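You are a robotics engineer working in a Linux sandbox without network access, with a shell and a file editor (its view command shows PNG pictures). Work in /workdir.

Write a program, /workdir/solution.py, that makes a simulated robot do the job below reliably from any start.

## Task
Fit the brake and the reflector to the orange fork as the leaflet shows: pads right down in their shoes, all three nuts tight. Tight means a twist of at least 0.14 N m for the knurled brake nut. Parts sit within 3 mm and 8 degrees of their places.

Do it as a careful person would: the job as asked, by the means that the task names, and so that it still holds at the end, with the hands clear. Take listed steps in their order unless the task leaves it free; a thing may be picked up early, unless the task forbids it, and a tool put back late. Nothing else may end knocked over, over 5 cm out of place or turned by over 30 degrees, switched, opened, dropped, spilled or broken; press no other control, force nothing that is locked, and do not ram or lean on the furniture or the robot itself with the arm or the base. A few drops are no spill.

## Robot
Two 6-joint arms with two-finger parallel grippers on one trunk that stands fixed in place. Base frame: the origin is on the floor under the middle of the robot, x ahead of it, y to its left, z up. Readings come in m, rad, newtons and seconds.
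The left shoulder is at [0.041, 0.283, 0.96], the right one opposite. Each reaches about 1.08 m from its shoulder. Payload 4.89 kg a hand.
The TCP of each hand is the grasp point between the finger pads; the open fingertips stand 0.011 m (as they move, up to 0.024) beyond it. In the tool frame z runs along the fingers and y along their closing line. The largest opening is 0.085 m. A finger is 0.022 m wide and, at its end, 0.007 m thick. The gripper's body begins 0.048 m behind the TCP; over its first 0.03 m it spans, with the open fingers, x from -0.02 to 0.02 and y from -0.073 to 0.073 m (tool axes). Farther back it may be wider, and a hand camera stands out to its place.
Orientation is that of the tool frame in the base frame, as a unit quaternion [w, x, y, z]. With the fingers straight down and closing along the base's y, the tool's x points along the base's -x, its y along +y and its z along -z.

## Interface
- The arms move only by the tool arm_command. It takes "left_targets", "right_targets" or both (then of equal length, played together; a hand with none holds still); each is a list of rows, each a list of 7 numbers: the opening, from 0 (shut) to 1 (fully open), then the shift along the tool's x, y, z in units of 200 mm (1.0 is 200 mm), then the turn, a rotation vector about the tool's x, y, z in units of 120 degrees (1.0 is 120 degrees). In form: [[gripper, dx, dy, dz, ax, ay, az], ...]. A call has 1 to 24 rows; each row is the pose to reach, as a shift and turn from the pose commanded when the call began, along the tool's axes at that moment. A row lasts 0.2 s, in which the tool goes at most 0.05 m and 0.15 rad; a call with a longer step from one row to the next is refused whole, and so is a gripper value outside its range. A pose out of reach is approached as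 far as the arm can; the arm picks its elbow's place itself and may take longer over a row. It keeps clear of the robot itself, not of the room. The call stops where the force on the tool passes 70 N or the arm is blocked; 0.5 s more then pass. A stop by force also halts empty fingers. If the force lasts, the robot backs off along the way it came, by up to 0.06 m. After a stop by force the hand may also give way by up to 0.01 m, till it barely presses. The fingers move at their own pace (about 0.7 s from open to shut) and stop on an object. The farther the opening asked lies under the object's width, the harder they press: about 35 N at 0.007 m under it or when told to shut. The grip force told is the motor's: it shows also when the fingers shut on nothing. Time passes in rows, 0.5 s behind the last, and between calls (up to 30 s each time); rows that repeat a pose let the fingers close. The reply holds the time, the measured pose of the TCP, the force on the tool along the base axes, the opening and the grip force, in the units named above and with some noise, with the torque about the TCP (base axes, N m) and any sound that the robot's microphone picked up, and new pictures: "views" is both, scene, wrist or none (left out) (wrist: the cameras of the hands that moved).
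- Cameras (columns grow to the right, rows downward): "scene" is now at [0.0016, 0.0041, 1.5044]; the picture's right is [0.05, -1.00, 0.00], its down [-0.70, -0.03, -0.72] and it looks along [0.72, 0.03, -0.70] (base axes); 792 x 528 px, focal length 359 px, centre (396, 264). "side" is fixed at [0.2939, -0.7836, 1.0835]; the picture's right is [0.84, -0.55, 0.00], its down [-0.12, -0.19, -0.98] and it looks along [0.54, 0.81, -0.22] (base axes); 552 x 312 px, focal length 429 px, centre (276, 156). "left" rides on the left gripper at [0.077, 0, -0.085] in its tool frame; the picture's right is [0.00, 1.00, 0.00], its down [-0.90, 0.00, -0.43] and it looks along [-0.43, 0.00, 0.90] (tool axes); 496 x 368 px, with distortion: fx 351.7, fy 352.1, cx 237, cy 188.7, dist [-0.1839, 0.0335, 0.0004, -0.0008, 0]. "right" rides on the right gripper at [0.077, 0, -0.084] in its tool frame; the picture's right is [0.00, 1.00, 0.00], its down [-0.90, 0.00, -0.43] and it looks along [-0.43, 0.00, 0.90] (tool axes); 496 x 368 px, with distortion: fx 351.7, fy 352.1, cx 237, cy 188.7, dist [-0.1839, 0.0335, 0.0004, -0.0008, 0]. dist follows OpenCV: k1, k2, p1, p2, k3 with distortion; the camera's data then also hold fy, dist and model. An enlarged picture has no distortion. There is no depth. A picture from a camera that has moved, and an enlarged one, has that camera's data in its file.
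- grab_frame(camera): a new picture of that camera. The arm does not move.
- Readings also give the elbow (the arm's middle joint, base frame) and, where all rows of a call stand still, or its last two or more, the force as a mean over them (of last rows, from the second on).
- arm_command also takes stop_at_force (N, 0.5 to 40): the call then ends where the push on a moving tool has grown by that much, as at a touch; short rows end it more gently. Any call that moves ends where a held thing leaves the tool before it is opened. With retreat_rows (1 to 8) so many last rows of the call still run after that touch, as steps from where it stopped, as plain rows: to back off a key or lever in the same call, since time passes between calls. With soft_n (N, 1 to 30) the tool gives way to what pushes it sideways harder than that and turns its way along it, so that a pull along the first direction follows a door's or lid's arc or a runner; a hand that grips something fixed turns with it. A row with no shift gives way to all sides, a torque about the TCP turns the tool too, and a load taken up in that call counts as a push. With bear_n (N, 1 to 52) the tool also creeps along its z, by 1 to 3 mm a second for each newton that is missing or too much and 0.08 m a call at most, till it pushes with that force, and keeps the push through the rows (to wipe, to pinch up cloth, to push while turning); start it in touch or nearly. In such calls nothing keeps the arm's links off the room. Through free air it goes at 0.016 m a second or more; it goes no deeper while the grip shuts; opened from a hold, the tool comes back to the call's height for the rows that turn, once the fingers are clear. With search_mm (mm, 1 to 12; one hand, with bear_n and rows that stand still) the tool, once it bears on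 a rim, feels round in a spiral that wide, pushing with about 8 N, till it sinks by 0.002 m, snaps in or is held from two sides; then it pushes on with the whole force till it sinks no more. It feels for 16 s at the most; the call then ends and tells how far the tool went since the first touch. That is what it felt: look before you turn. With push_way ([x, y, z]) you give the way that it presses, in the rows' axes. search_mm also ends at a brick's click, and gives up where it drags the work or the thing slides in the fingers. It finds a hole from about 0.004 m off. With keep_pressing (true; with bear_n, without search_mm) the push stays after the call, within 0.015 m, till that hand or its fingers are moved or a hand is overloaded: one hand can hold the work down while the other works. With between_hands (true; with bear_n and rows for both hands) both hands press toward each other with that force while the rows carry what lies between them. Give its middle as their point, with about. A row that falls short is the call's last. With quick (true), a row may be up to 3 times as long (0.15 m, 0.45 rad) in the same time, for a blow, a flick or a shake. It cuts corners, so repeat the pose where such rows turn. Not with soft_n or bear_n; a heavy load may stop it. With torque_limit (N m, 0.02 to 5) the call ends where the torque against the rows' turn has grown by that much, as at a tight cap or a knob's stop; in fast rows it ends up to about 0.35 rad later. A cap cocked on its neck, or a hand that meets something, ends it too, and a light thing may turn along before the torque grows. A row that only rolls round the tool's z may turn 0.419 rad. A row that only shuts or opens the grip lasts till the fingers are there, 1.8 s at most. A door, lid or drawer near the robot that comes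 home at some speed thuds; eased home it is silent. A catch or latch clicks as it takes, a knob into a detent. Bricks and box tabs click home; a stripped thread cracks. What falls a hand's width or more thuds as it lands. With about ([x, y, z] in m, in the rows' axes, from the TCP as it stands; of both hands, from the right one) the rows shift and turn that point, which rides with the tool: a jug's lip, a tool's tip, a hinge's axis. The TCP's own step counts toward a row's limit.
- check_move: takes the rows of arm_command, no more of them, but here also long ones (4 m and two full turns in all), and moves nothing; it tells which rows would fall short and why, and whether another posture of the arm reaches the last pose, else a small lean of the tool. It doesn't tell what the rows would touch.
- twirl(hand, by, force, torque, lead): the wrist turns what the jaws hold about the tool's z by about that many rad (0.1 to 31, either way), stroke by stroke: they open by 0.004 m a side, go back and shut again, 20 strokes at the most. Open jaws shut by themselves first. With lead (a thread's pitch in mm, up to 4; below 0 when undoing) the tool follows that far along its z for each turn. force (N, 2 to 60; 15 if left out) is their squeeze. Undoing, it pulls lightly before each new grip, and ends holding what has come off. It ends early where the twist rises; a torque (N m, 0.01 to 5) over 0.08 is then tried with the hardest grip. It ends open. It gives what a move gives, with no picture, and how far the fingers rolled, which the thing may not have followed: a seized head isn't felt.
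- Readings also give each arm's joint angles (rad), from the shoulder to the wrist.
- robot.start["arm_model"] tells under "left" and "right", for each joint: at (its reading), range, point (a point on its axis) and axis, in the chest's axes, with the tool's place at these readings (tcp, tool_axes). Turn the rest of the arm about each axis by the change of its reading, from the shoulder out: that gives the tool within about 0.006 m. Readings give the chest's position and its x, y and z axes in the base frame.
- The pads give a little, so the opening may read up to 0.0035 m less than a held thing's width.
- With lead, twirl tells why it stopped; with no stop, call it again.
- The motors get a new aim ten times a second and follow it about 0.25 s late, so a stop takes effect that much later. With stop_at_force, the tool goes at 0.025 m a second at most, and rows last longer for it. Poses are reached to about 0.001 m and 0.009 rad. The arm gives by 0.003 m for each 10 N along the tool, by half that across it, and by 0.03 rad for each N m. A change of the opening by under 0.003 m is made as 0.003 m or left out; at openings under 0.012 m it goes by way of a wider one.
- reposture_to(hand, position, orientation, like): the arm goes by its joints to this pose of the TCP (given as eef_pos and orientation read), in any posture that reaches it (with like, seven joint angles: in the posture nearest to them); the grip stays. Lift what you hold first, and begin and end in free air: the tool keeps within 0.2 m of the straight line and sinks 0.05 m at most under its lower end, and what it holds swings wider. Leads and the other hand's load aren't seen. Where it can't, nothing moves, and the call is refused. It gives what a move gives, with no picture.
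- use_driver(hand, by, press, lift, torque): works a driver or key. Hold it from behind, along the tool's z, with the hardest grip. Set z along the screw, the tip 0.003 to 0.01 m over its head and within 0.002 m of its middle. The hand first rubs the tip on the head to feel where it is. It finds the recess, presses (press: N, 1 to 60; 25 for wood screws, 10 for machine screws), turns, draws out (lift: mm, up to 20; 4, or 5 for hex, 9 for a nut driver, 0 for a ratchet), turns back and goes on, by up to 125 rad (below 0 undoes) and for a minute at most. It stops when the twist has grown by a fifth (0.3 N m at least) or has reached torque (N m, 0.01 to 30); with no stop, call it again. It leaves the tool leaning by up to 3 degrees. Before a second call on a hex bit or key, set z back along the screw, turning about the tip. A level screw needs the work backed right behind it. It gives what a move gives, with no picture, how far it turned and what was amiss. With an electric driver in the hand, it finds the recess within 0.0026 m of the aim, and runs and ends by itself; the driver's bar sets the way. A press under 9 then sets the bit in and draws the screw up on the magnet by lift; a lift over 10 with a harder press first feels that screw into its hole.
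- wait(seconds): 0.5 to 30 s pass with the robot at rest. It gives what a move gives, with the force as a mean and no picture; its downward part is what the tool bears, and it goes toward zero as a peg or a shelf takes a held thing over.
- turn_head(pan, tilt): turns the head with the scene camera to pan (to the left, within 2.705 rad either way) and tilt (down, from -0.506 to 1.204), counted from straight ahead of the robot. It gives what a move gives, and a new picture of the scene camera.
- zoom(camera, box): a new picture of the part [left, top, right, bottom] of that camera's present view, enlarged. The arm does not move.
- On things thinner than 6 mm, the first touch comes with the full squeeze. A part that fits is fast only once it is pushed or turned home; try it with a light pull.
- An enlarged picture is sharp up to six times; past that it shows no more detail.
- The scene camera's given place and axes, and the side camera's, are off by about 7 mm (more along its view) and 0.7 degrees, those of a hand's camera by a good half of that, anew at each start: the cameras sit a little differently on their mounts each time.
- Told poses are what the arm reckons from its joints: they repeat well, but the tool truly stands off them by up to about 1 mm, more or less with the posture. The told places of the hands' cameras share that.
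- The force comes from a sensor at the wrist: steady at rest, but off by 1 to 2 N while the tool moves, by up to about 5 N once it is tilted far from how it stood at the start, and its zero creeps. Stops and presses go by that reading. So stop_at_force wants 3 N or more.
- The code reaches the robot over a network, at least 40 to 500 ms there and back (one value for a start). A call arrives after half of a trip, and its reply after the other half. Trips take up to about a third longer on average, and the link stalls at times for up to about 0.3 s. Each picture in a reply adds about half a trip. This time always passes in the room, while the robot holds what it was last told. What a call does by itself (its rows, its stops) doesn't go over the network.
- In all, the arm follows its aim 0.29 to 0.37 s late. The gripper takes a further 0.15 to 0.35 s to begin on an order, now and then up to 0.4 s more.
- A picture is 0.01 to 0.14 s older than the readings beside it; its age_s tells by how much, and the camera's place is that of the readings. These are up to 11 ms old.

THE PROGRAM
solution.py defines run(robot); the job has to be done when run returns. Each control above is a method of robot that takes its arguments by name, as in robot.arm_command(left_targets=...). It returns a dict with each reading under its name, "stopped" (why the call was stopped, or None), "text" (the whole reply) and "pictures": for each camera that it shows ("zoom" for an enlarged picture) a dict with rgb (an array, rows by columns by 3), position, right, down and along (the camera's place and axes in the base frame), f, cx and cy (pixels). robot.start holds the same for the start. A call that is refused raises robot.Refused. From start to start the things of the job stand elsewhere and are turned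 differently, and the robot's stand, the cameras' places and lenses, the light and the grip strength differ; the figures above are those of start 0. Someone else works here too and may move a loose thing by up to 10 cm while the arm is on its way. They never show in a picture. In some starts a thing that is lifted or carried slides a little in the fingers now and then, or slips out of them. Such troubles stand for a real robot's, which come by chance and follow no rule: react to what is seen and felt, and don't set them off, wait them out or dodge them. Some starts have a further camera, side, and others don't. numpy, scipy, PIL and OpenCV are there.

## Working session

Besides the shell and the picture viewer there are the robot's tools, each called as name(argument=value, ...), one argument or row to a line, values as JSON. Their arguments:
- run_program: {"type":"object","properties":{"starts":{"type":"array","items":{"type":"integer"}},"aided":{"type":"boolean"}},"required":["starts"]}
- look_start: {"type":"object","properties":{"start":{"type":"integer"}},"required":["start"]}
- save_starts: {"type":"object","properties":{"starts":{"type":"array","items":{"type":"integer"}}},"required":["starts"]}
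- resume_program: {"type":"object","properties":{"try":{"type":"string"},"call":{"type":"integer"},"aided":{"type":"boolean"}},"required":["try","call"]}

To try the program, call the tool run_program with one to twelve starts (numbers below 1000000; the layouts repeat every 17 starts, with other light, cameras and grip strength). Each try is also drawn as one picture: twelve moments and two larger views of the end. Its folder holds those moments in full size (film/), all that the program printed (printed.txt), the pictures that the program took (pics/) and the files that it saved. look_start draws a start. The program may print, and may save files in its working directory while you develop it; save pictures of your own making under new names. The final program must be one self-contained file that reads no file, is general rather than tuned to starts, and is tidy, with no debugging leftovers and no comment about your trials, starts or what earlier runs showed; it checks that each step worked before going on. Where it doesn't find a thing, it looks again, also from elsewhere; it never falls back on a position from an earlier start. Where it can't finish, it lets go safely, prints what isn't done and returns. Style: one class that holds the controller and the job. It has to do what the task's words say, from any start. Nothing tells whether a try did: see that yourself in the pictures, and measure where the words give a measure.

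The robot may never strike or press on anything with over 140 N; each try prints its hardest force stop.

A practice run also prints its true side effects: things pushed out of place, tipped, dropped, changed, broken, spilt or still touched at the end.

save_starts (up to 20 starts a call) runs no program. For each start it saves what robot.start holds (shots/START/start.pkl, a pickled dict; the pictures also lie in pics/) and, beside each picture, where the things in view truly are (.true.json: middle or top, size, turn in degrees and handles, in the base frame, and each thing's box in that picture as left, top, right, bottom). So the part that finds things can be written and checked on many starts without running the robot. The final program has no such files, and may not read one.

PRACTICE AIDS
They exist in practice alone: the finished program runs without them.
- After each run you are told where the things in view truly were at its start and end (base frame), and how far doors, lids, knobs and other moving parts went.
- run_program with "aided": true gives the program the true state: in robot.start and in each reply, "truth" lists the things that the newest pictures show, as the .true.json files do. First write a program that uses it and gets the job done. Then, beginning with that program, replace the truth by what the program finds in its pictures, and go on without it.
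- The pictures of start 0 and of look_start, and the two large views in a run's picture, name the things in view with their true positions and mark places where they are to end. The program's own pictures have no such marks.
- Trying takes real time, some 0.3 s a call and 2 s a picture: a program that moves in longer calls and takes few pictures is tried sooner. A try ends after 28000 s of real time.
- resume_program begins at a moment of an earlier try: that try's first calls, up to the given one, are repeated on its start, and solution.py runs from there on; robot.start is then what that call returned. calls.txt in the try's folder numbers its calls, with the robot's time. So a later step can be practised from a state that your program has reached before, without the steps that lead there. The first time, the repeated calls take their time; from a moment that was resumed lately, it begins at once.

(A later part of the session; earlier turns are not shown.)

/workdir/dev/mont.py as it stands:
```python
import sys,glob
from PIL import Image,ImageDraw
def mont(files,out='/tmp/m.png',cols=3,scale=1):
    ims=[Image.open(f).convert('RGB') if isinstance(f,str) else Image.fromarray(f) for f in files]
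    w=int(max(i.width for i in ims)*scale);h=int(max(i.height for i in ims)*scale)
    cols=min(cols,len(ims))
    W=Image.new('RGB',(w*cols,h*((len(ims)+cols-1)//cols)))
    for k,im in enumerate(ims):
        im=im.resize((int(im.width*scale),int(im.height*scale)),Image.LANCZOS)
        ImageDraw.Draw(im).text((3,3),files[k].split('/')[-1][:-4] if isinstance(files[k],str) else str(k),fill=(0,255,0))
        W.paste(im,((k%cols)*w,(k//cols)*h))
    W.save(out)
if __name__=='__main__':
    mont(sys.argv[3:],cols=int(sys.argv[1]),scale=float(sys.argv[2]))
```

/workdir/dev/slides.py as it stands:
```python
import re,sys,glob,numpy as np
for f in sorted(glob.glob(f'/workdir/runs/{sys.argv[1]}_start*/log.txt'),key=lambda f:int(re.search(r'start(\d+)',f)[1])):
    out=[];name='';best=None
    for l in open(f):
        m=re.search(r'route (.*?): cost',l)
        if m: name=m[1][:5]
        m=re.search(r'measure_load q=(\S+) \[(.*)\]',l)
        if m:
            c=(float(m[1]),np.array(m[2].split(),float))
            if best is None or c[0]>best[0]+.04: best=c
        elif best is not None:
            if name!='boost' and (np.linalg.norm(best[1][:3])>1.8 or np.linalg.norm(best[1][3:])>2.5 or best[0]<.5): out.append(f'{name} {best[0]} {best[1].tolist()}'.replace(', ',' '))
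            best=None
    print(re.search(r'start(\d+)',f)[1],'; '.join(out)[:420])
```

```bash
cd /workdir && sed -n 300,560p src/e_job.py; cat dev/harness.py dev/full.py dev/make.sh dev/tr.sh dev/lg.sh
```

```text
        for height in np.arange(0, seat.depth + 1, 4):
            pose, score = self.measure_part(part, views, target @ shift(z=height), 1, 2, 0.02)
            if score > least:
                part.pose, least = pose, score + 0.05
            if least > 0.65:
                break
        if part.pose is None:
            self.lose(part, self.kit @ target)

    def is_on(self, part, seat):
        """Whether a part lies right down on a seat, or a nut anywhere on its thread."""
        off = untwist(inv(seat.base.pose @ seat.pose) @ part.pose)
        return norm(off[:2]) < 2 and off[2] < (seat.drop + 3.5 if seat.threaded else 2)

    # ---- handling

    def take(self, part, plan):
        """Come to a part, look where it lies now, and grip it."""
        self.use(plan.hand)
        tool = self.kit @ part.pose @ plan.grasp
        way = self.approach(tool)
        self.opening[self.hand] = 70
        self.travel(shift(*45 * way) @ tool)
        view = self.look((self.kit @ part.pose @ part.middle)[:3, 3], part.size + 10)
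        pose, score = self.measure_part(part, [view], part.pose, 2, 0.7, 0.01)
        if score < 0.42:
            self.lose(part, self.kit @ part.pose)
        part.pose, tool = pose, self.kit @ pose @ plan.grasp
        self.set_opening(plan.width + 6)
        self.settle(shift(*20 * way) @ tool, inv(plan.grasp), 0, 0.7)
        goal = shift(*-20 * way) @ self.aim[self.hand]
        if self.move(goal, 2.5, stop_at_force=5) and norm((self.tool(self.hand) - goal)[:3, 3]) > 2:
            raise RuntimeError(f"the fingers met something beside the {part.name}")
        self.set_opening(max(0, plan.width - 9))
        self.load, self.width, self.taken_at = part, plan.width, inv(self.kit) @ tool
        self.grip = twist(untwist(inv(self.tool(self.hand)) @ tool) * [1, 0, 1, 0, 1, 0]) @ inv(plan.grasp)

    def line_up(self, plan, aside):
        """Bring the held part right over its seat, by what the camera shows of both."""
        seat, part = plan.seat, self.load
        point = self.place_of(seat, seat.depth - 8)[:3, 3]
        views = self.look_twice(self.place_of(seat, seat.depth + 12) @ plan.spin @ inv(self.grip), point, 30 + part.size / 2)
        if not self.measure_load():
            raise RuntimeError(f"the {part.name} can't be made out in the fingers")
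        self.measure_base(seat.base, views, point)
        hover = shift(*aside) @ self.place_of(seat, seat.depth + 3) @ plan.spin @ inv(self.grip)
        home = inv(self.kit) @ shift(z=seat.drop - seat.depth - 3) @ hover
        if reach(self.hand, hover) < 0 or self.clearance(self.hand, home, self.width, self.obstacles()) < -0.5:
            raise RuntimeError(f"the {part.name} has slid too far in the fingers")
        self.travel(shift(z=6) @ hover)
        self.settle(hover, self.grip, part.size / 2, 0.35 + part.size / 500)

    def slide(self, seat, height, step, **options):
        """Move the held part along its seat's axis to this height over it."""
        way = self.place_of(seat)[:3, 2] * (height - self.height_over(seat))
        return self.move(shift(*way) @ self.aim[self.hand], step, **options)

    def bear_down(self, idle, force):
        """Press down in short steps, giving way to the side; says whether the part slid on."""
        caught = self.tool(self.hand)[2, 3]
        for _ in range(12):
            push = self.force() - idle
            if push[2] > force:
                break
            if push[2] < 2 and self.tool(self.hand)[2, 3] < caught - 2.5:
                return True
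            step = np.clip(0.15 * (force - push[2]), 0.6, 1.4)
            self.move(shift(*(0.12 * push[:2]).clip(-0.6, 0.6), -step) @ self.aim[self.hand])
        return False

    def insert(self, seat):
        """Lower the held part onto its seat; says whether it got there."""
        idle, goal = self.force(), seat.drop or -3
        for _ in range(6):
            if not self.slide(seat, goal, 0.8, stop_at_force=4):
                break
            if self.height_over(seat) < seat.drop + 1.5 and not seat.push:
                break
            if not self.bear_down(idle, max(seat.push, 7)):
                break
        if self.height_over(seat) > seat.drop + 3:
            return False
        self.measure_load()
        return self.height_over(seat) < seat.drop + 3

    def catch_thread(self, seat):
        """Turn the nut that rests on its stud; says whether it then holds against a light pull."""
        self.follow(swung(self.place_of(seat), self.aim[self.hand], 0, -FIRST_TURN))
        return self.move(shift(z=5) @ self.aim[self.hand], 0.8, stop_at_force=8)

    def swing(self, turning, end, opening, **options):
        """Set the opening, then swing the hand round a nut's axis to this angle from mid stroke."""
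        tool, aim = turning.axis @ turning.grasp, self.aim[self.hand]
        start = untwist(inv(turning.axis) @ aim @ inv(turning.grasp))[5]
        poses = [aim] * int(opening != self.opening[self.hand]) + list(swung(turning.axis, tool, start, end)[1:])
        self.play([(pose, opening) for pose in poses], **options)

    def stroke(self, turning):
        """Go back open, grip and turn clockwise; a side pull from the nut shows where its axis truly is."""
        self.swing(turning, turning.swing, NUT_WIDTH + 6)
        self.take_bearings(0.7)
        idle = self.force()
        self.swing(turning, -turning.swing, NUT_WIDTH - 9, torque_limit=0.35)
        turning.axis = shift(*(0.04 * (self.force() - idle)[:2]).clip(-0.3, 0.3)) @ turning.axis

    def twist_held(self, turning):
        """The most twist that the nut takes as the fingers turn on it, less the sensor's own reading."""
        angles, twists = np.linspace(20, -20, 13) * DEG, []
        for opening in (NUT_WIDTH + 6, NUT_WIDTH - 9):
            self.swing(turning, angles[0], NUT_WIDTH + 6)
            for angle in angles:
                self.swing(turning, angle, opening)
                lever = (self.tool(self.hand) - turning.axis)[:3, 3] / 1000
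                twists.append(self.reply[f"{self.hand}_torque"][2] + np.cross(lever, self.force())[2])
        idle, gripping = np.reshape(twists, (2, -1))
        return np.convolve(gripping - np.polyval(np.polyfit(angles, idle, 1), angles), np.ones(3) / 3, "valid").max()

    def reach_nut(self, nut, seat):
        """Bring the open fingers round a nut on its stud; gives the plan for turning it."""
        plan = self.plan_strokes(nut, seat)
        self.use(plan.hand)
        views = self.inspect(nut.pose[:3, 3], 35, 3, 170)
        self.measure_base(seat.base, views, (self.kit @ nut.pose)[:3, 3])
        pose, score = self.measure_part(nut, views, nut.pose, 1, 2, 0)
        if score < 0.42:
            self.lose(nut, self.kit @ nut.pose)
        nut.pose = pose
        plan.axis = self.kit @ shift(*pose[:2, 3], (seat.base.pose @ seat.pose)[2, 3])
        self.opening[self.hand] = NUT_WIDTH + 8
        self.travel(shift(z=20) @ plan.axis @ plan.grasp)
        if self.move(plan.axis @ plan.grasp, 2.5, stop_at_force=5):
            raise RuntimeError("the fingers met something beside the nut")
        return plan

    def screw(self, nut, seat):
        """Run a nut down its thread and tighten it; says whether it is down and holds the twist asked for."""
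        turning, held = self.reach_nut(nut, seat), 0
        for turns in ((self.kit @ nut.pose - turning.axis)[2, 3] / PITCH + 0.5, 0.7, 0.7, 0.7):
            if held < TIGHT:
                for _ in range(max(2, round(turns * np.pi / turning.swing))):
                    self.stroke(turning)
                held = self.twist_held(turning)
        self.draw_off(NUT_WIDTH)
        self.check_seat(nut, seat)
        return held >= TIGHT and (nut.pose - seat.base.pose @ seat.pose)[2, 3] < 2.5

    def draw_off(self, width):
        """Open the fingers from a thing of this width and take them away."""
        self.set_opening(width + 6)
        self.move(shift(*35 * self.approach(self.aim[self.hand])) @ self.aim[self.hand], 12)

    def let_go(self):
        part, self.load = self.load, None
        part.pose = inv(self.kit) @ self.tool(self.hand) @ self.grip
        self.draw_off(self.width)

    def carry_to(self, part, plan):
        """Take a part to a seat and hold it there."""
        self.take(part, plan)
        self.move(shift(z=20) @ self.aim[self.hand], 5)
        for aside in ((0, 0), (0, 0), (0.8, 0), (-0.8, 0), (0, 0.8), (0, -0.8)):
            self.line_up(plan, aside)
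            if self.insert(plan.seat) and (not plan.seat.threaded or self.catch_thread(plan.seat)):
                return
            self.slide(plan.seat, plan.seat.depth + 8, 5)
        raise RuntimeError(f"the {part.name} won't go into its place")

    def recover(self):
        """After a mishap, back off, measure the kit anew, and put back what is still held."""
        self.take_bearings(0)
        if self.load is None:
            self.draw_off(min(self.gap(self.hand), 79))
        else:
            self.move(shift(z=50) @ self.aim[self.hand], 5, stop_at_force=15)
        self.find_kit()
        if self.load is not None:
            self.travel(shift(z=20) @ self.kit @ self.taken_at)
            self.move(self.kit @ self.taken_at, 1.5, stop_at_force=4)
            self.let_go()

    def true_up(self, arm, seat):
        """Turn an arm on its boss till it points at the crown."""
        for _ in range(3):
            askew = untwist(inv(seat.pose) @ arm.pose)[5]
            if abs(askew) < 1.5 * DEG:
                return
            self.take(arm, self.route(arm, seat))
            self.follow(swung(self.place_of(seat), self.aim[self.hand], 0, -askew, 0.02))
            self.let_go()
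            self.check_seat(arm, seat)

    def advance(self, part, seat):
        """Make a part's next move, to its seat or to a stand; says whether it is now fitted."""
        if part.pose is None:
            self.search(part)
        if not self.is_on(part, seat):
            plan = self.route(part, seat)
            self.carry_to(part, plan)
            self.let_go()
            self.check_seat(part, plan.seat)
        return self.is_on(part, seat) and (not seat.threaded or self.screw(part, seat))

    def put_on(self, part, seat):
        """Fit a part, trying again after each mishap."""
        trouble = None
        for _ in range(7):
            try:
                if trouble is not None:
                    self.recover()
                trouble = None
                part.fitted = self.advance(part, seat)
                if part.fitted:
                    return
            except RuntimeError as error:
                trouble = error
        raise RuntimeError(trouble or f"the {part.name} won't go right down")

    # ---- the job

    def steps(self):
        """The leaflet's parts in order, each with its seat."""
        def on_studs(parts, z, **more):
            return [(part, make_seat(self.fork, stud @ shift(z=z), 43 - z, **more)) for part, stud in zip(parts, (FAR, NEAR))]

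        shoes = [make_seat(arm, shift(30, 23.4 * side, -33) @ turn(z=(side < 0) * np.pi), 49, push=10)
                 for arm, side in zip(self.arms, (-1, 1))]
        return (on_studs(self.arms, 0) + list(zip(self.pads, shoes)) + on_studs(self.washers, 16, drop=9)
                + on_studs(self.sleeves, 18, drop=2) + [(self.booster, make_seat(self.fork, shift(z=96), 13))]
                + on_studs(self.nuts, 35, drop=5, threaded=True) + [(self.reflector, make_seat(self.fork, CROWN, 13)),
                (self.nuts[2], make_seat(self.fork, CROWN @ shift(z=3), 10, drop=5, threaded=True))])

    def work(self):
        """Do the leaflet's steps in order, then take both hands away."""
        steps = self.steps()
        try:
            self.survey()
            for part, seat in steps:
                self.put_on(part, seat)
                for arm, boss_seat in steps[:2]:
                    if seat.base is arm:
                        self.true_up(arm, boss_seat)
            self.park()
        except (RuntimeError, self.robot.Refused) as trouble:
            print(f"Stopped: {trouble}. Not fitted:", ", ".join(part.name for part, _ in steps if not part.fitted))


def run(robot):
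    BrakeFitter(robot).work()


# ================= dev harness
import pickle,time,os,traceback,inspect as _ins
np.set_printoptions(precision=2,suppress=True,linewidth=170)
import builtins
def print(*a):
    with open('log.txt','a') as f: builtins.print(*a,file=f)
    if str(a[0]).startswith(('Stopped','RESULT')): builtins.print(*a)
_S=Record(n=0,calls=0,job=None,t0=time.time())
def _draw(view,items,screens=(),up=1.):
    im=(255*(view.rgb/255.)**.75).astype('u1')
    for m,T,col in items:
        k=visible(view,m,T,screens);uv=project(view,carry(T,m.points[k]))
        for u,v in uv: cv2.circle(im,(int(u*16),int(v*16)),12,col,-1,cv2.LINE_AA,4)
    return im
_fit=fit
def fit(views,shape,guess,slack,about=None,screens=()):
    T,q=_fit(views,shape,guess,slack,about,screens);_S.n+=1
    f=_ins.currentframe().f_back;who=f.f_code.co_name
    while who.startswith('<') or who=='measure_part': f=f.f_back;who=f.f_code.co_name
    ab=guess if about is None else about;d=untwist(inv(ab)@T@inv(guess)@ab)*[1,1,1,57.3,57.3,57.3]
    print(f'  fit{_S.n:03d} {who} q={q:.2f}',np.round(d,1))
    if views: cv2.imwrite(f'f{_S.n:03d}_{who}.jpg',_draw(views[0],[(shape,T,(0,255,0))],screens)[...,::-1],[1,88])
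    if q<.5 and who!='spot': pickle.dump(([Record(**{**v.__dict__,'edges':None,'image':None}) for v in views],shape,guess,slack,about,screens),open(f'f{_S.n:03d}.pkl','wb'))
    return T,q
class _Robot:
    def __init__(s,r): s._r=r;s.start=r.start;s.Refused=r.Refused
    def __getattr__(s,k):
        def f(**a):
            r=getattr(s._r,k)(**a);_S.calls+=1
            if r.get('stopped'): print(f'  STOP call {_S.calls}:',r['stopped'][:110])
            if 'sound' in r or 'hear' in r.get('text','').lower(): print(f'  SOUND call {_S.calls}:',r.get('sound'))
            return r
        return f
def _trace(name):
    g=getattr(BrakeFitter,name,None)
    if g is None: return
    def f(s,*a,**k):
        t=time.time()
        try: r=g(s,*a,**k)
        except RuntimeError as e:
            if not hasattr(e,'told'): e.told=1;print(f'{_S.calls} t={s.reply["time_s"]:.0f} TROUBLE in {name}: {e}')
            raise
        arg=' '.join(x.name for x in a if hasattr(x,'name'))
        if name in('plan','route'):
            txt='none' if r.cost==np.inf else f'cost {r.cost:.2f} {r.hand} w{r.width} seat {r.seat.base.name} '
            if r.cost<np.inf:
                for T in (s.kit@(a[1] if name=='plan' else a[0].pose)@r.grasp,s.kit@r.seat.base.pose@r.seat.pose@r.spin@r.grasp):
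                    txt+=f'[lean {np.degrees(np.arccos(-T[2,2].clip(-1,1))):.0f} az {np.degrees(np.arctan2(T[1,2],T[0,2])):.0f} camz {T[2,0]:.1f} spare {reach(r.hand,T):.0f}]'
        elif name=='plan_strokes': T=s.kit@a[1].base.pose@a[1].pose@r.grasp;txt=f'{r.hand} swing {r.swing/DEG:.0f} lean {np.degrees(np.arccos(-T[2,2].clip(-1,1))):.0f} az {np.degrees(np.arctan2(T[1,2],T[0,2])):.0f} camz {T[2,0]:.1f} spare {reach(r.hand,T):.0f}'
        else: txt='' if r is None or isinstance(r,list) else str(r)[:60]
        if name=='put_on': save(s)
        h=s.hand;print(f'{_S.calls} t={s.reply["time_s"]:.0f} {name} {arg}: {txt}'+('' if name in('plan','route') else f' gap {s.gap(h):.1f} F {s.force()}')+(f' h {s.height_over(a[0]):.1f}' if name in('slide','insert') else '')+f' ({time.time()-t:.0f}s)')
        return r
    setattr(BrakeFitter,name,f)
for _n in 'survey calibrate find_kit spot route take line_up slide bear_down insert let_go check_seat put_on screw search true_up recover plan_strokes catch_thread twist_held'.split(): _trace(_n)
_KEEP='aim opening lens eye mount hand kit grip width taken_at'.split()
def save(j):
    d={k:getattr(j,k,None) for k in _KEEP};parts=[(p.pose,p.fitted,p.last_seen,p is j.load) for p in j.parts]
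    pickle.dump((d,parts,_S.calls,_S.n),open(f'state{_S.calls}.pkl','wb'));print('SAVED',_S.calls)
def begin(robot,state=None):
    r=_Robot(robot)
    if state is None: return BrakeFitter(r)
    j=BrakeFitter.__new__(BrakeFitter);d,parts,_S.calls,_S.n=pickle.load(open('/workdir/runs/'+state,'rb'));j.__dict__.update(d);j.robot=r;j.reply=robot.start
    j.lay_out();j.load=None
    for p,(p.pose,p.fitted,p.last_seen,held) in zip(j.parts,parts):
        if held: j.load=p
    return j
def show(j,tag=''):
    h=j.hand;print(tag,_S.calls,'tcp',(inv(j.kit)@j.tool(h))[:3,3],'F',j.force(),'T',np.round(j.reply[h+'_torque'],3).tolist(),'gap',round(j.gap(h),1),j.reply[h+'_grasp_force'])
def snap(j,name,point=None,half=None):
    v=j.look(None if point is None else carry(j.kit,np.array([point],float))[0],half);cv2.imwrite(name+'.jpg',_draw(v,[])[...,::-1]);return v
def tru(j):
    r=j.robot.grab_frame(camera=j.hand)
    for t in r['truth']['things'] if isinstance(r['truth'],dict) else r['truth']:
        if 'nut' in t['name'] and t['centre'][2]>.8: print('   truth',t['centre'],t['yaw'],t['tilt'])
def yaw(j,point):
    r=j.robot.grab_frame(camera=j.hand);T=r['truth']['things'] if isinstance(r['truth'],dict) else r['truth']
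    T=[t for t in T if 'nut' in t['name'] and norm(1000*np.array(t['centre'][:2])-point[:2])<10]
    return (T[0]['yaw'],T[0]['centre']) if T else None
def tz(j,axis): return j.reply[f"{j.hand}_torque"][2] + np.cross((j.tool(j.hand) - axis)[:3, 3] / 1000, j.force())[2]
def ang(j,axis,tool): return untwist(inv(axis) @ j.tool(j.hand) @ inv(tool) @ axis)[5]
def verdict(j):
    if 'truth' not in j.robot.start: return
    seen={}
    for x in (20,135):
        j.inspect(np.array([x,0,80]),60,1,260)
        for cam in (j.hand,'scene'):
            r=j.robot.grab_frame(camera=cam)
            for t in r['truth']['things'] if isinstance(r['truth'],dict) else r['truth']: seen[t['name'],tuple(t['centre'])]=t
    jig=[t for t in seen.values() if t['name']=='fork jig']
    K=shift(*1000*np.array(jig[0]['centre'][:2]),739)@turn(z=jig[0]['yaw']*DEG)@shift(-2.5) if jig else j.kit
    for t in sorted(seen.values(),key=lambda t:t['name']):
        print('TRUE',t['name'],np.round(carry(inv(K),1000*np.array([t['centre']]))[0]),(t['yaw']-(jig[0]['yaw'] if jig else -90)+180)%360-180,t.get('tilt'))
    j.park()
def run(robot):
    j=begin(robot)
    try: j.work()
    except Exception: print('Stopped CRASH',traceback.format_exc()[-600:])
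    print('RESULT',sum(p.fitted for p in j.parts),round(time.time()-_S.t0),round(time.process_time()))
    if j.load is None: verdict(j)
#!/bin/bash
# usage: make.sh [dev-tail]; builds dev/job.py and solution.py
cd /workdir; cat src/[a-e]_*.py > dev/job.py
if [ -n "$1" ]; then printf 'import sys; sys.path.insert(0,"/workdir/dev")\n' > solution.py; cat dev/job.py dev/harness.py "$1" >> solution.py; else cp dev/job.py solution.py; fi
#!/bin/bash
# tr.sh RUN start... : first troubles and steps
r=$1;shift
for s in "$@"; do echo "== $s"; grep -E "TROUBLE|twist_held|SOUND" /workdir/runs/${r}_start$s/log.txt | sed 's/ gap.*//; s/ t=[0-9]* TROUBLE in//; s/no grip takes.*/no grip/; s/ is not where.*/ lost/' | awk '{k=$0; sub(/^[0-9]+ /,"",k); if(k!=l) printf "%s | ", $0; l=k}' | cut -c1-600; echo; done
#!/bin/bash
# lg.sh RUN start fromcall tocall : log excerpt
awk -v a=$3 -v b=$4 '/^[0-9]+ t=/{c=$1} c>=a && c<=b' /workdir/runs/$1_start$2/log.txt | grep -v "^SAVED" | sed 's/  */ /g; s/ t=[0-9]*//; s/ ([0-9]*s)$//; s/\[ /[/g; s/STOP call \([0-9]*\): stopped in row \([0-9]*\) ([a-z]* hand): the \([a-z]*\).*/STOP \1 r\2 \3/; s/-0\. /0 /g; s/ 0\. / 0 /g' | cut -c1-170
```

```bash
cd /workdir && grep -n -B6 -A3 "catch_thread" runs/024_start0/log.txt | cut -c1-170 | head -90
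```

```text
228-372 t=713 line_up :  gap 18.0 F [ 1.9 -0.5  0.5] (20s)
229-  STOP call 373: stopped in row 8 (left hand): the force on the tool changed by as much as was asked; the commanded pose now li
230-373 t=716 slide : True gap 18.0 F [ 2.3 -1.1  0.7] h 4.2 (19s)
231-  fit108 measure_load q=0.82 [ 0.  -0.1  0.4  0.  -0.3  0. ]
232-374 t=716 insert : True gap 18.0 F [ 2.3 -1.1  0.7] h 3.9 (23s)
233-  STOP call 376: stopped in row 7 (left hand): the force on the tool changed by as much as was asked; the commanded pose now li
234:376 t=721 catch_thread : True gap 18.0 F [ 0.8  0.3 -3.9] (46s)
235-378 t=724 let_go :  gap 24.0 F [ 1.8 -1.5 -0.9] (11s)
236-  fit109 measure_base q=0.58 [ 0.   0.   0.2 -0.  -0.   0. ]
237-  fit110 check_seat q=0.73 [ 0.2 -0.1  4.3  0.1  0.1 -0. ]
--
253-  fit117 measure_base q=0.68 [-0.7  0.3  1.6 -0.  -0.  -0. ]
254-548 t=1143 line_up :  gap 18.0 F [ 1.6 -1.5  0.7] (25s)
255-549 t=1146 slide : False gap 17.5 F [1.5 0.3 0.4] h 5.3 (7s)
256-  fit118 measure_load q=0.79 [-0.3  0.  -0.2 -0.   0.5 -0. ]
257-550 t=1146 insert : True gap 17.5 F [1.5 0.3 0.4] h 5.4 (10s)
258-  STOP call 552: stopped in row 7 (left hand): the force on the tool changed by as much as was asked; the commanded pose now li
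259:552 t=1151 catch_thread : True gap 17.5 F [ 2.  -0.5 -0.2] (25s)
260-554 t=1154 let_go :  gap 23.6 F [ 1.5 -1.6 -0.9] (5s)
261-  fit119 measure_base q=0.58 [ 0.3 -0.1 -0.9 -0.   0.   0. ]
262-  fit120 check_seat q=0.74 [ 0.1 -0.1  5.1  0.1  0.  -0. ]
--
300-736 t=1578 line_up :  gap 17.3 F [-0.3  0.3 -2.9] (19s)
301-  STOP call 737: stopped in row 9 (right hand): the force on the tool changed by as much as was asked; the commanded pose now l
302-737 t=1581 slide : True gap 17.3 F [ 0.1 -0.3 -1.9] h 7.7 (8s)
303-743 t=1588 bear_down : False gap 17.3 F [-2.1 -0.2  5.6] (29s)
304-  fit138 measure_load q=0.78 [-0.1 -0.1  0.4  0.  -0.   0. ]
305-744 t=1588 insert : True gap 17.3 F [-2.1 -0.2  5.6] h 7.4 (39s)
306:746 t=1592 catch_thread : False gap 17.3 F [ 0.3 -0.4 -5.1] (24s)
307-747 t=1594 slide : False gap 17.3 F [ -0.4  -0.7 -18.8] h 15.0 (8s)
308-  STOP call 748: stopped in row 1 (right hand): the held thing left the tool; the commanded pose is now the measured one
309-748 t=1595 TROUBLE in line_up: the nut is not where it should be
```

```bash
cd /workdir && cat dev/plancheck.py dev/off.py dev/heights.py; cat shots/0/pics/000_scene.true.json | head -c 1500; ls shots/0 shots/0/pics
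```

```text
from off import *
class R0:
    def __init__(s,n): s.start=pickle.load(open(f'/workdir/shots/{n}/start.pkl','rb'))
def kit_of(n):
    b=[t for t in truth(n) if t['name']=='brake booster'][0]['centre']
    return shift(1000*b[0],1000*b[1]-344,739)@turn(z=-np.pi/2)
def txt(s,part,r,start):
    if r.cost==np.inf: return 'NONE'
    t=f'{r.cost:.2f} {r.hand[0]} w{r.width} {r.seat.base.name} '
    for T in (s.kit@start@r.grasp,s.kit@r.seat.base.pose@r.seat.pose@r.spin@r.grasp):
        t+=f'[l{np.degrees(np.arccos(-T[2,2].clip(-1,1))):.0f} az{np.degrees(np.arctan2(T[1,2],T[0,2])):.0f} c{T[2,0]:.1f} sp{reach(r.hand,T):.0f}]'
    g=inv(r.grasp)@shift(*part.sites[0][0]);return t+str(np.round(g[:3,3],0))
def make(n):
    j=BrakeFitter(R0(n));j.kit=kit_of(n);j.hand='left';return j
if __name__=='__main__':
    if len(sys.argv)<2:
        for n in range(17): print(n,kit_of(n)[:3,3])
    for n in map(int,sys.argv[1:]):
        j=make(n);print('START',n,j.kit[:3,3])
        for k,(part,seat) in enumerate(j.steps()):
            if k<2: part.pose=part.stands[1-k].base.pose@part.stands[0].pose@turn(z=-np.pi/2)
            t=time.time();r=j.route(part,seat);print(f'  {part.name:11s}',txt(j,part,r,part.pose),f'{time.time()-t:.0f}s')
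            part.pose=seat.base.pose@seat.pose
            j.hand=r.hand
            if seat.threaded:
                t=time.time();r=j.plan_strokes(part,seat);T=j.kit@part.pose@r.grasp;j.hand=r.hand
                print(f'     strokes {r.hand} swing {r.swing/DEG:.0f} lean {np.degrees(np.arccos(-T[2,2].clip(-1,1))):.0f} az {np.degrees(np.arctan2(T[1,2],T[0,2])):.0f} camz {T[2,0]:.1f} spare {reach(r.hand,T):.0f} {time.time()-t:.0f}s')
# offline helpers
import sys,os,pickle,json,time; sys.path.insert(0,'/workdir/dev')
import job; from job import *
from mont import mont
np.set_printoptions(precision=2,suppress=True,linewidth=170)
def old(run,hand):
    S=[p for p in pickle.load(open(f'/workdir/runs/{run}/shots.pkl','rb')) if p['hand']==hand and 'dist' not in p]
    x=np.load(f'/workdir/runs/{run}/cal_{hand}.npy')*[1000,1000,1000,1,1,1];out=[]
    for p in S:
        v=make_view(p,twist(x));v.tag=p['tag'];out.append(v)
    return out
def truth(start): return json.load(open(f'/workdir/shots/{start}/pics/000_scene.true.json'))['things']
def draw(view,items,up=1.5,crop=25,screens=()):
    im=cv2.resize((255*(view.rgb/255.)**.75).astype('u1'),None,fx=up,fy=up,interpolation=cv2.INTER_CUBIC);U=[np.zeros((0,2))]
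    for n,(m,T) in enumerate(items):
        k=visible(view,m,T,screens);uv=(project(view,carry(T,m.points[k]))+.5)*up-.5;U.append(uv)
        for u,v in uv: cv2.circle(im,(int(u*16),int(v*16)),12,[(0,255,0),(0,255,255),(255,0,255)][n%3],-1,cv2.LINE_AA,4)
    U=np.vstack(U)
    if crop and len(U):
        a=np.maximum(U.min(0)-crop,0).astype(int);b=np.maximum(U.max(0)+crop,1).astype(int);im=im[a[1]:b[1],a[0]:b[0]]
    return im
def euler(T): return Rotation.from_matrix(T[:3,:3]).as_euler('ZYX',degrees=True)
from PIL import Image
def pic(f,mount=np.eye(4)):
    d=json.load(open(f[:-4]+'.json'));d['rgb']=np.array(Image.open(f).convert('RGB'));return make_view(d,mount)
import re,sys,glob
for f in sorted(glob.glob(f'/workdir/runs/{sys.argv[1]}_start*/log.txt'),key=lambda f:int(re.search(r'start(\d+)',f)[1])):
    out=[];name='';hand=''
    for l in open(f):
        m=re.search(r'route (.*?): cost \S+ (\w)\w+ \S+ seat (\w)',l)
        if m: name=m[1][:4];hand=m[2];seat=m[3];n=0
        if 'bear_down' in l: n+=1
        m=re.search(r'insert : (\w).* h (\S+)',l)
        if m: last=f'{name}{"*" if seat in "rp" else ""}/{hand} {m[2]}{"" if m[1]=="T" else "F"}{"b"*n}';out.append(last);n=0
        m=re.search(r'check_seat q=(\S+) \[\s*(\S+)\s+(\S+)\s+(\S+)',l)
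        if m and out and '(' not in out[-1]: out[-1]+=f'({m[4]})'
    print(re.search(r'start(\d+)',f)[1],' '.join(out))
{"time_s": 0.0, "things": [{"name": "cradle brake arm", "centre": [0.73, 0.344, 0.743], "size": [0.12, 0.04, 0.052], "yaw": 16.0, "tilt": 55, "foot_top_z": [0.703, 0.783], "box": [282, 255, 304, 285]}, {"name": "clamp brake arm", "centre": [0.689, -0.214, 0.745], "size": [0.114, 0.04, 0.055], "yaw": -92.0, "tilt": 54, "foot_top_z": [0.711, 0.78], "box": [468, 279, 509, 298]}, {"name": "brake pad", "centre": [0.71, 0.13, 0.769], "size": [0.012, 0.008, 0.06], "yaw": -90.0, "tilt": 0, "foot_top_z": [0.739, 0.799], "box": [362, 266, 367, 279]}, {"name": "boss washer", "centre": [0.7, 0.03, 0.752], "size": [0.018, 0.018, 0.002], "yaw": -90.0, "tilt": 0, "foot_top_z": [0.751, 0.753]}, {"name": "booster sleeve", "centre": [0.755, 0.03, 0.757], "size": [0.014, 0.014, 0.012], "yaw": -90.0, "tilt": 0, "foot_top_z": [0.751, 0.763]}, {"name": "brake pad", "centre": [0.71, 0.085, 0.769], "size": [0.012, 0.008, 0.06], "yaw": -90.0, "tilt": 0, "foot_top_z": [0.739, 0.799], "box": [378, 266, 383, 279]}, {"name": "boss washer", "centre": [0.7, -0.018, 0.752], "size": [0.018, 0.018, 0.002], "yaw": -90.0, "tilt": 0, "foot_top_z": [0.751, 0.753]}, {"name": "booster sleeve", "centre": [0.755, -0.018, 0.757], "size": [0.014, 0.014, 0.012], "yaw": -90.0, "tilt": 0, "foot_top_z": [0.751, 0.763]}, {"name": "brake booster", "centre": [0.885, 0.309, 0.753], "size": [0.1, 0.118, 0.005], "yaw": -90.0, "tilt": 0, "foot_top_z": [0.751, 0.756], "box": [297, 225, 331, 249]}, {"name": "white reflector", "centshots/0:
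pics
start.pkl

shots/0/pics:
000_left.json
000_left.png
000_left.true.json
000_right.json
000_right.png
000_right.true.json
000_scene.json
000_scene.png
000_scene.true.json
000_side.json
000_side.png
000_side.true.json
```

```bash
cd /workdir && python3 dev/heights.py 024; dev/lg.sh 024 1 30 75 | head -70
```

```text
0 clam*/l -1.7b(-2.8) clam/l -0.4(-0.2) crad*/l -2.1b(-1.5) crad/l -0.3(-0.7) pad/r -0.1b(0.4) pad/r -0.6b(0.8) wash/r 9.4(0.7) wash/r 9.4(0.6) slee/r 1.8(0.6) slee/r 2.1(0.6) boos/l 1.1b(2.) nut/l 3.9(4.3) nut/l 5.4(5.1) refl/r -0.1(-1.6) nut/r 7.4b
1 clam/r 3.7Fbb clam/r 0.0(-0.5) crad/l 1.2(-0.2) pad/l -2.6(-0.1) pad/l 41.2Fb pad/l 3.5Fbbb pad/l 38.9Fb pad/l -2.5bbb(0.7) wash/l 9.1(0.6) wash/l 9.0(-0.)
2 clam/l -0.4(-1.) crad*/l -2.2(-1.4) crad/l 0.3(0.1) pad/l -2.6(0.4) pad/l -1.9b(0.8) wash/l 9.0(0.8) wash/l 8.6(0.6) slee/l 1.8(0.9) slee/l 1.4bb(0.3) boos/l 16.2Fb boos/l 14.7Fb boos/l 12.4Fb boos/l 13.4Fb boos/l 13.5Fb boos/l 13.5Fb boos/l 12.9Fb boos/l 13.0Fb boos/l 13.1Fb boos/l 2.7b(1.9) nut/l 4.9
3 
4 clam/l -0.8(-0.5) crad/l -0.4(-0.6) pad/l -0.7(1.3) pad/l -0.6b(0.7) wash/l 8.5(0.4)
5 clam/r -0.6(-0.5) crad*/l -2.1b(-1.9) crad/l -0.3(-1.1) pad/l 0.1b(1.1) pad/r -0.2b(0.7) wash/r 8.6(0.9) wash/r 8.9(0.7) slee/r 1.7(0.6) slee/r 1.8(0.2) boos/l 2.7bb(2.6)
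6 clam/r -0.3(-0.3) crad/l 1.7b(0.5) crad/l 0.0b(0.3) pad/l -0.4b(1.4)
7 clam/l 0.1(-1.4) crad/l 0.4(-0.5) pad/l 0.3b(0.5) pad/l -1.3(0.7) wash/l 9.1(-1.) wash/l 8.5(0.7) slee/l 2.6(0.3) slee/l 1.8(0.2) boos/l 8.0Fb boos/l 12.3Fb boos/l 12.9Fb boos/l 13.1Fb boos/l 0.4b(1.3) nut/l 4.9(5.7) nut/l 5.7(6.1) refl/r 1.5b(-0.1) nut/r 5.8(5.6)
10 clam/r 4.6Fbbb clam/r 0.2(-0.8)
11 clam/r 3.8Fbbb clam/r 0.6(-0.5)
12 clam/r 0.1(-1.) crad/l 1.5(0.4) pad/l 0.9b(0.8) pad/r -0.0b(0.9) wash/r 9.0(0.5) wash/r 9.1(0.7) slee/r 1.6(0.4) slee/r 2.4(0.9) boos/l 3.1Fb boos/l 1.9(2.)
16 clam*/r -2.6(-3.3) clam/l -0.3(-1.6) crad*/l -2.4(-0.9) crad/l 1.0(0.)
36 calibrate : gap 85.2 F [2.2 0.2 0.6]
 fit001 find_kit q=0.60 [-7. 1.2 -1.6 0 0 0.6]
 fit002 find_kit q=0.61 [0.1 0.1 -0.3 0 0 0.1]
42 find_kit : gap 85.2 F [0.6 -0.3 -0.4]
 fit003 spot q=0.60 [0.3 -2. -1.4 12.5 0.8 3.3]
 fit004 spot q=0.15 [0.3 1.1 -1.4 -1. -0.6 -0.7]
 fit005 spot q=0.28 [-1. 4.9 -1.1 1.3 0.8 0.1]
42 spot clamp arm: True gap 85.2 F [0.6 -0.3 -0.4]
 fit006 spot q=0.58 [0.7 -0.9 -0.8 -3. -2.7 0 ]
 fit007 spot q=0.31 [5.2 -1.4 1.5 -1.3 3.7 -1.8]
 fit008 spot q=0.26 [-0.4 -2.1 2. 8.1 0.1 -3.2]
42 spot cradle arm: True gap 85.2 F [0.6 -0.3 -0.4]
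42 survey : gap 85.2 F [0.6 -0.3 -0.4]
42 route clamp arm: cost 0.95 right w18 seat fork [lean 14 az -34 camz -0.2 spare 261][lean 40 az -0 camz 0.6 spare 91]
 fit009 take q=0.65 [0.7 -0.2 -0.6 -0.1 0 -0.2]
49 take clamp arm: gap 18.0 F [-0.5 -0.2 1.3]
 fit010 measure_load q=0.53 [-0.5 -0.7 -0.2 0 0.3 0.1]
 fit011 measure_load q=0.64 [-1.7 -0.5 3.1 0.1 8.8 -0.2]
 fit012 measure_load q=0.64 [-1.7 -0.5 3.2 0.1 9.3 -0.2]
 fit013 measure_base q=0.62 [0.2 0.7 0.3 0 0 0 ]
60 line_up : gap 18.0 F [-1.3 0.4 0.7]
 STOP 61 r18 force
61 slide : True gap 18.0 F [0.6 0.1 0.6] h 33.1
64 bear_down : True gap 18.0 F [0.4 -0.2 0.5]
 STOP 66 r9 force
66 slide : True gap 18.0 F [0.1 1.2 0.1] h 8.8
```

```bash
cd /workdir && dev/lg.sh 024 1 66 260 | cut -c1-130 | head -130
```

```text
66 slide : True gap 18.0 F [0.1 1.2 0.1] h 8.8
78 bear_down : False gap 18.0 F [-1. -0.3 5.1]
78 insert : False gap 18.0 F [-1. -0.3 5.1] h 3.7
79 slide : False gap 18.0 F [-0.6 0.7 -0.6] h 47.9
 fit014 measure_load q=0.61 [-0.4 0 -0.9 0.3 0.1 -0.3]
 fit015 measure_load q=0.61 [0.2 -0.2 -2.1 0 -3.8 -0.5]
 fit016 measure_load q=0.60 [0.1 -0.1 -1.8 0 -2.8 -0.4]
 fit017 measure_base q=0.60 [-0.3 -0.2 0.4 0 0 0. ]
86 line_up : gap 18.0 F [-0.9 0.5 0.2]
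90 slide : False gap 18.0 F [-0.6 0.1 5.2] h -0.4
 fit018 measure_load q=0.64 [0.4 -0.1 0.1 0.2 0.5 -0.1]
 fit019 measure_load q=0.68 [0.8 -0.1 -0.9 0.2 -2.3 -0.1]
 fit020 measure_load q=0.69 [0.8 -0.1 -0.9 0.2 -2.3 0 ]
91 insert : True gap 18.0 F [-0.6 0.1 5.2] h 0.0
93 let_go : gap 24.4 F [-0.6 0.5 0.7]
 fit021 measure_base q=0.54 [0.1 0.4 -0.9 0 0 0 ]
 fit022 check_seat q=0.65 [-0.3 0.2 -0.5 2.3 0.3 -0.3]
97 check_seat clamp arm: gap 70.0 F [-0.3 -0.2 1.4]
97 put_on clamp arm: gap 70.0 F [-0.3 -0.2 1.4]
97 route cradle arm: cost 3.83 left w18 seat fork [lean 57 az -175 camz 0.8 spare 14][lean 2 az -0 camz 0.0 spare 35]
 fit023 take q=0.61 [0.4 -1.1 -0.2 0 0.1 -0.1]
107 take cradle arm: gap 18.0 F [-2.3 0.9 -0.8]
 fit024 measure_load q=0.51 [-0.6 -0.3 -0.7 0 -0.1 -0.3]
 fit025 measure_load q=0.50 [-0.8 -0.4 -0.5 0 0 -0.5]
 fit026 measure_load q=0.51 [-0.9 -0.4 -0.3 0 0.1 -0.6]
 fit027 measure_base q=0.59 [-0.2 -0.9 -0.2 0 0. 0 ]
116 line_up : gap 18.0 F [0.6 -0.2 -0.3]
 STOP 119 r20 force
119 slide : True gap 18.0 F [0.8 -0.3 0.9] h 1.2
 fit028 measure_load q=0.34 [-0.3 -0.1 0.3 -0.1 -0.4 -0.1]
 fit029 measure_load q=0.33 [-0.9 -0.1 1. -0.1 -0.5 -0.5]
 fit030 measure_load q=0.34 [-0.4 -0.1 0.4 -0.1 -0.2 -0.2]
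120 insert : True gap 18.0 F [0.8 -0.3 0.9] h 1.2
122 let_go : gap 24.4 F [0.2 0 -0.2]
 fit031 measure_base q=0.50 [-0.2 0 0.4 0 0. 0 ]
 fit032 check_seat q=0.69 [0.5 0 -0.2 2.2 1. 0.4]
126 check_seat cradle arm: gap 70.4 F [0.3 -0.1 -0.1]
126 put_on cradle arm: gap 70.4 F [0.3 -0.1 -0.1]
126 route pad: cost 0.94 left w12.0 seat clamp arm [lean 18 az 180 camz 0.3 spare 163][lean 17 az 7 camz 0.3 spare 54]
 fit033 take q=0.71 [1.1 0 0.1 0 0. -0.3]
133 take pad: gap 11.6 F [-0.4 0 0.1]
 fit034 measure_load q=0.50 [-0.5 0 -0.3 0 0.4 0 ]
 fit035 measure_load q=0.49 [-1. -0.1 0.3 0.1 0.6 -0.2]
 fit036 measure_load q=0.54 [-2.2 -0.2 1.8 0.2 0.9 -0.4]
 fit037 measure_base q=0.69 [0.5 -0.1 0.5 0 0 -0.2]
143 line_up : gap 11.6 F [0.8 0.2 0.2]
147 slide : False gap 11.6 F [1.2 0.5 1.6] h -2.5
 fit038 measure_load q=0.47 [0. 0 0.1 0 -0.1 0 ]
 fit039 measure_load q=0.49 [-0.2 0 0.6 0 -1.5 0 ]
 fit040 measure_load q=0.38 [-4.5 -0.1 2.9 0 14. -0.3]
148 insert : True gap 11.6 F [1.2 0.5 1.6] h -2.6
150 let_go : gap 18.4 F [0.6 0.4 0.2]
 fit041 measure_base q=0.65 [0.4 -0.7 0.2 0 0 1.5]
 fit042 check_seat q=0.54 [-0.9 0.3 -0.1 0.7 -0.9 -0.3]
 fit043 check_seat q=0.50 [-0.9 0.4 -3.6 0.7 -0.9 -0.2]
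 fit044 check_seat q=0.45 [-0.8 0.5 -4.2 -0.3 -0.7 -0.3]
 fit045 check_seat q=0.40 [-0.8 -0.4 -5.8 1. -0.7 -0.7]
 fit046 check_seat q=0.24 [-0.8 -1.6 -2.4 1.3 -0.6 -1.2]
 fit047 check_seat q=0.25 [-0.3 -2. -3.6 1.4 -0.2 -0.5]
 fit048 check_seat q=0.24 [1. 3.2 -1.2 -2.2 0.6 0.5]
 fit049 check_seat q=0.27 [-0.6 -3.3 -3.2 1.9 -0.4 -0.4]
 fit050 check_seat q=0.19 [1.8 2.9 -1.7 -2.6 2.1 1. ]
 fit051 check_seat q=0.24 [2.4 2.6 0.3 -0.6 1.5 0 ]
 fit052 check_seat q=0.18 [2.4 1.1 -0.3 1.1 0.9 0 ]
 fit053 check_seat q=0.13 [2.4 1.1 -0.9 0.3 1.6 0 ]
 fit054 check_seat q=0.22 [0.7 0.1 1.7 1.1 2.7 0.2]
154 check_seat pad: gap 70.0 F [0.9 -0.2 0.4]
154 put_on pad: gap 70.0 F [0.9 -0.2 0.4]
154 true_up clamp arm: gap 70.0 F [0.9 -0.2 0.4]
154 route pad: cost 0.84 left w7.9 seat cradle arm [lean 10 az -90 camz 0.2 spare 244][lean 8 az -97 camz 0.1 spare 31]
 fit055 take q=0.76 [0.5 0.6 0.2 -0.1 0.1 -0.9]
161 take pad: gap 7.6 F [0.5 0.2 0.6]
 fit056 measure_load q=0.54 [0. -0.2 0.3 0.3 -0.6 0 ]
 fit057 measure_load q=0.57 [-0.6 -0.2 1.1 0.3 -0.4 -0.4]
 fit058 measure_load q=0.62 [-3.8 -0.4 5. -0.1 0.7 0.3]
 fit059 measure_base q=0.77 [-0.1 0 0.5 0 0. -0.1]
170 line_up : gap 7.6 F [0.5 0.3 0.1]
 STOP 171 r17 force
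171 slide : True gap 7.6 F [0.5 0 1.2] h 42.1
179 bear_down : False gap 7.6 F [-0.2 1.1 10.8]
179 insert : False gap 7.6 F [-0.2 1.1 10.8] h 41.2
180 slide : False gap 7.6 F [0.1 -0.1 -0.5] h 51.2
 fit060 measure_load q=0.63 [0.1 0.7 0.3 0.1 0.2 -0.1]
 fit061 measure_load q=0.64 [-0.6 0.1 1.4 -0.5 0.3 -0.4]
 fit062 measure_load q=0.65 [-3.4 0.1 4.4 -0.4 1.4 -0.5]
 fit063 measure_base q=0.77 [-0.4 -0.6 0.2 0 0. -1.1]
188 line_up : gap 7.6 F [0.6 0.2 0.3]
 STOP 189 r20 force
189 slide : True gap 7.6 F [-0.1 0.3 0.1] h 39.5
193 bear_down : True gap 7.6 F [0.2 1.2 0.9]
 STOP 194 r19 force
194 slide : True gap 7.6 F [-0.3 1.3 0 ] h 22.7
197 bear_down : True gap 7.6 F [-0.7 1.1 2.3]
 STOP 198 r12 force
198 slide : True gap 7.6 F [0.1 1.1 0.6] h 13.7
210 bear_down : False gap 7.6 F [-0.2 1.4 4.1]
210 insert : False gap 7.6 F [-0.2 1.4 4.1] h 3.5
211 slide : False gap 7.6 F [0.1 -0.2 -0.1] h 54.4
 fit064 measure_load q=0.64 [-0.4 0 -0.3 -0.3 -0.7 0 ]
 fit065 measure_load q=0.67 [0 0 -0.7 -0.2 -0.8 -0.6]
 fit066 measure_load q=0.67 [0.6 0 -1.4 -0.1 -1. -1.1]
 fit067 measure_base q=0.72 [-1. -0.5 3.5 0 0 -0.9]
223 line_up : gap 7.6 F [0.1 0.1 0.6]
 STOP 224 r18 force
224 slide : True gap 7.6 F [0.1 -0.2 1.4] h 41.7
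236 bear_down : False gap 7.6 F [-0.1 0.2 12. ]
236 insert : False gap 7.6 F [-0.1 0.2 12. ] h 38.9
237 slide : False gap 7.6 F [0.1 -0.5 -0.2] h 49.9
 fit068 measure_load q=0.67 [-0.1 0 -0.1 -0.1 0.1 0 ]
 fit069 measure_load q=0.67 [-0.2 0 0 0 0.2 -0.5]
 fit070 measure_load q=0.66 [-0.2 -0.1 0 0.1 0.2 -1.1]
 fit071 measure_base q=0.72 [-0.5 -0.3 -1.1 0 0. -1.2]
244 line_up : gap 7.6 F [-0.2 0 0.4]
 STOP 246 r14 force
246 slide : True gap 7.6 F [0. 1.4 0.2] h 26.6
249 bear_down : True gap 7.6 F [0. 2.1 1.7]
 STOP 250 r15 force
250 slide : True gap 7.6 F [0.2 1. 0.2] h 13.6
253 bear_down : True gap 7.6 F [-0.4 1.3 1.2]
 STOP 254 r15 force
254 slide : True gap 7.6 F [0.5 1.3 -0.6] h 0.1
257 bear_down : True gap 7.6 F [0.2 1. 0.7]
258 slide : False gap 7.6 F [0.2 0.8 0.5] h -2.8
 fit072 measure_load q=0.59 [-0.3 -0.1 -0.3 -0.1 -0.2 0 ]
 fit073 measure_load q=0.58 [0. -0.1 -0.8 -0.1 -0.3 -0.2]
 fit074 measure_load q=0.58 [0.7 -0.1 -1.4 -0.1 -1. -0.3]
259 insert : True gap 7.6 F [0.2 0.8 0.5] h -2.5
```

```bash
cd /workdir/runs/024_start1 && python3 ../../dev/mont.py 3 1 f034_measure_load.jpg f036_measure_load.jpg f056_measure_load.jpg f058_measure_load.jpg f062_measure_load.jpg f010_measure_load.jpg; cd /workdir; python3 dev/slides.py 024
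```

```text
0 pad 0.44 [-0.0 0.0 0.1 -0.0 0.1 0.0]
1 clamp 0.64 [-1.7 -0.5 3.1 0.1 8.8 -0.2]; cradl 0.34 [-0.3 -0.1 0.3 -0.1 -0.4 -0.1]; pad 0.47 [0.0 -0.0 0.1 0.0 -0.1 -0.0]; pad 0.62 [-3.8 -0.4 5.0 -0.1 0.7 0.3]
2 pad 0.58 [-2.1 -0.5 2.7 -0.0 0.7 -0.2]; pad 0.47 [0.1 0.2 0.1 -0.0 -0.5 -0.0]; pad 0.59 [-1.8 -0.4 2.0 0.0 -4.1 0.5]; washe 0.75 [-0.6 -0.2 -0.2 -0.0 3.9 0.9]; sleev 0.61 [-2.2 -0.4 3.1 -0.0 1.4 1.6]
3 
4 pad 0.6 [-2.2 -0.6 1.7 0.1 0.6 0.1]; pad 0.46 [-0.1 0.2 -0.1 0.0 -0.2 -0.0]; pad 0.46 [0.9 0.4 -0.7 -0.0 -3.0 -1.3]
5 
6 
7 pad 0.49 [-1.6 -0.4 -0.8 -0.0 0.5 -0.3]; pad 0.6 [-2.2 -0.7 3.0 -1.0 0.2 -0.5]
10 clamp 0.63 [-1.9 -0.6 3.8 0.0 10.5 -0.2]; clamp 0.68 [-0.0 0.0 -2.0 0.4 1.3 -0.3]
11 clamp 0.64 [-1.5 -0.1 3.8 -0.1 10.0 -0.2]; clamp 0.68 [0.8 -0.0 -3.4 0.5 -1.4 -0.5]
12 clamp 0.68 [0.1 -0.1 0.3 -0.2 -0.7 3.8]; cradl 0.7 [0.4 -0.4 0.1 1.9 0.1 -1.9]; pad 0.49 [-0.1 0.1 -0.1 0.0 0.1 -0.0]
16 pad 0.42 [0.8 0.5 0.3 0.0 -0.7 -0.2]
```

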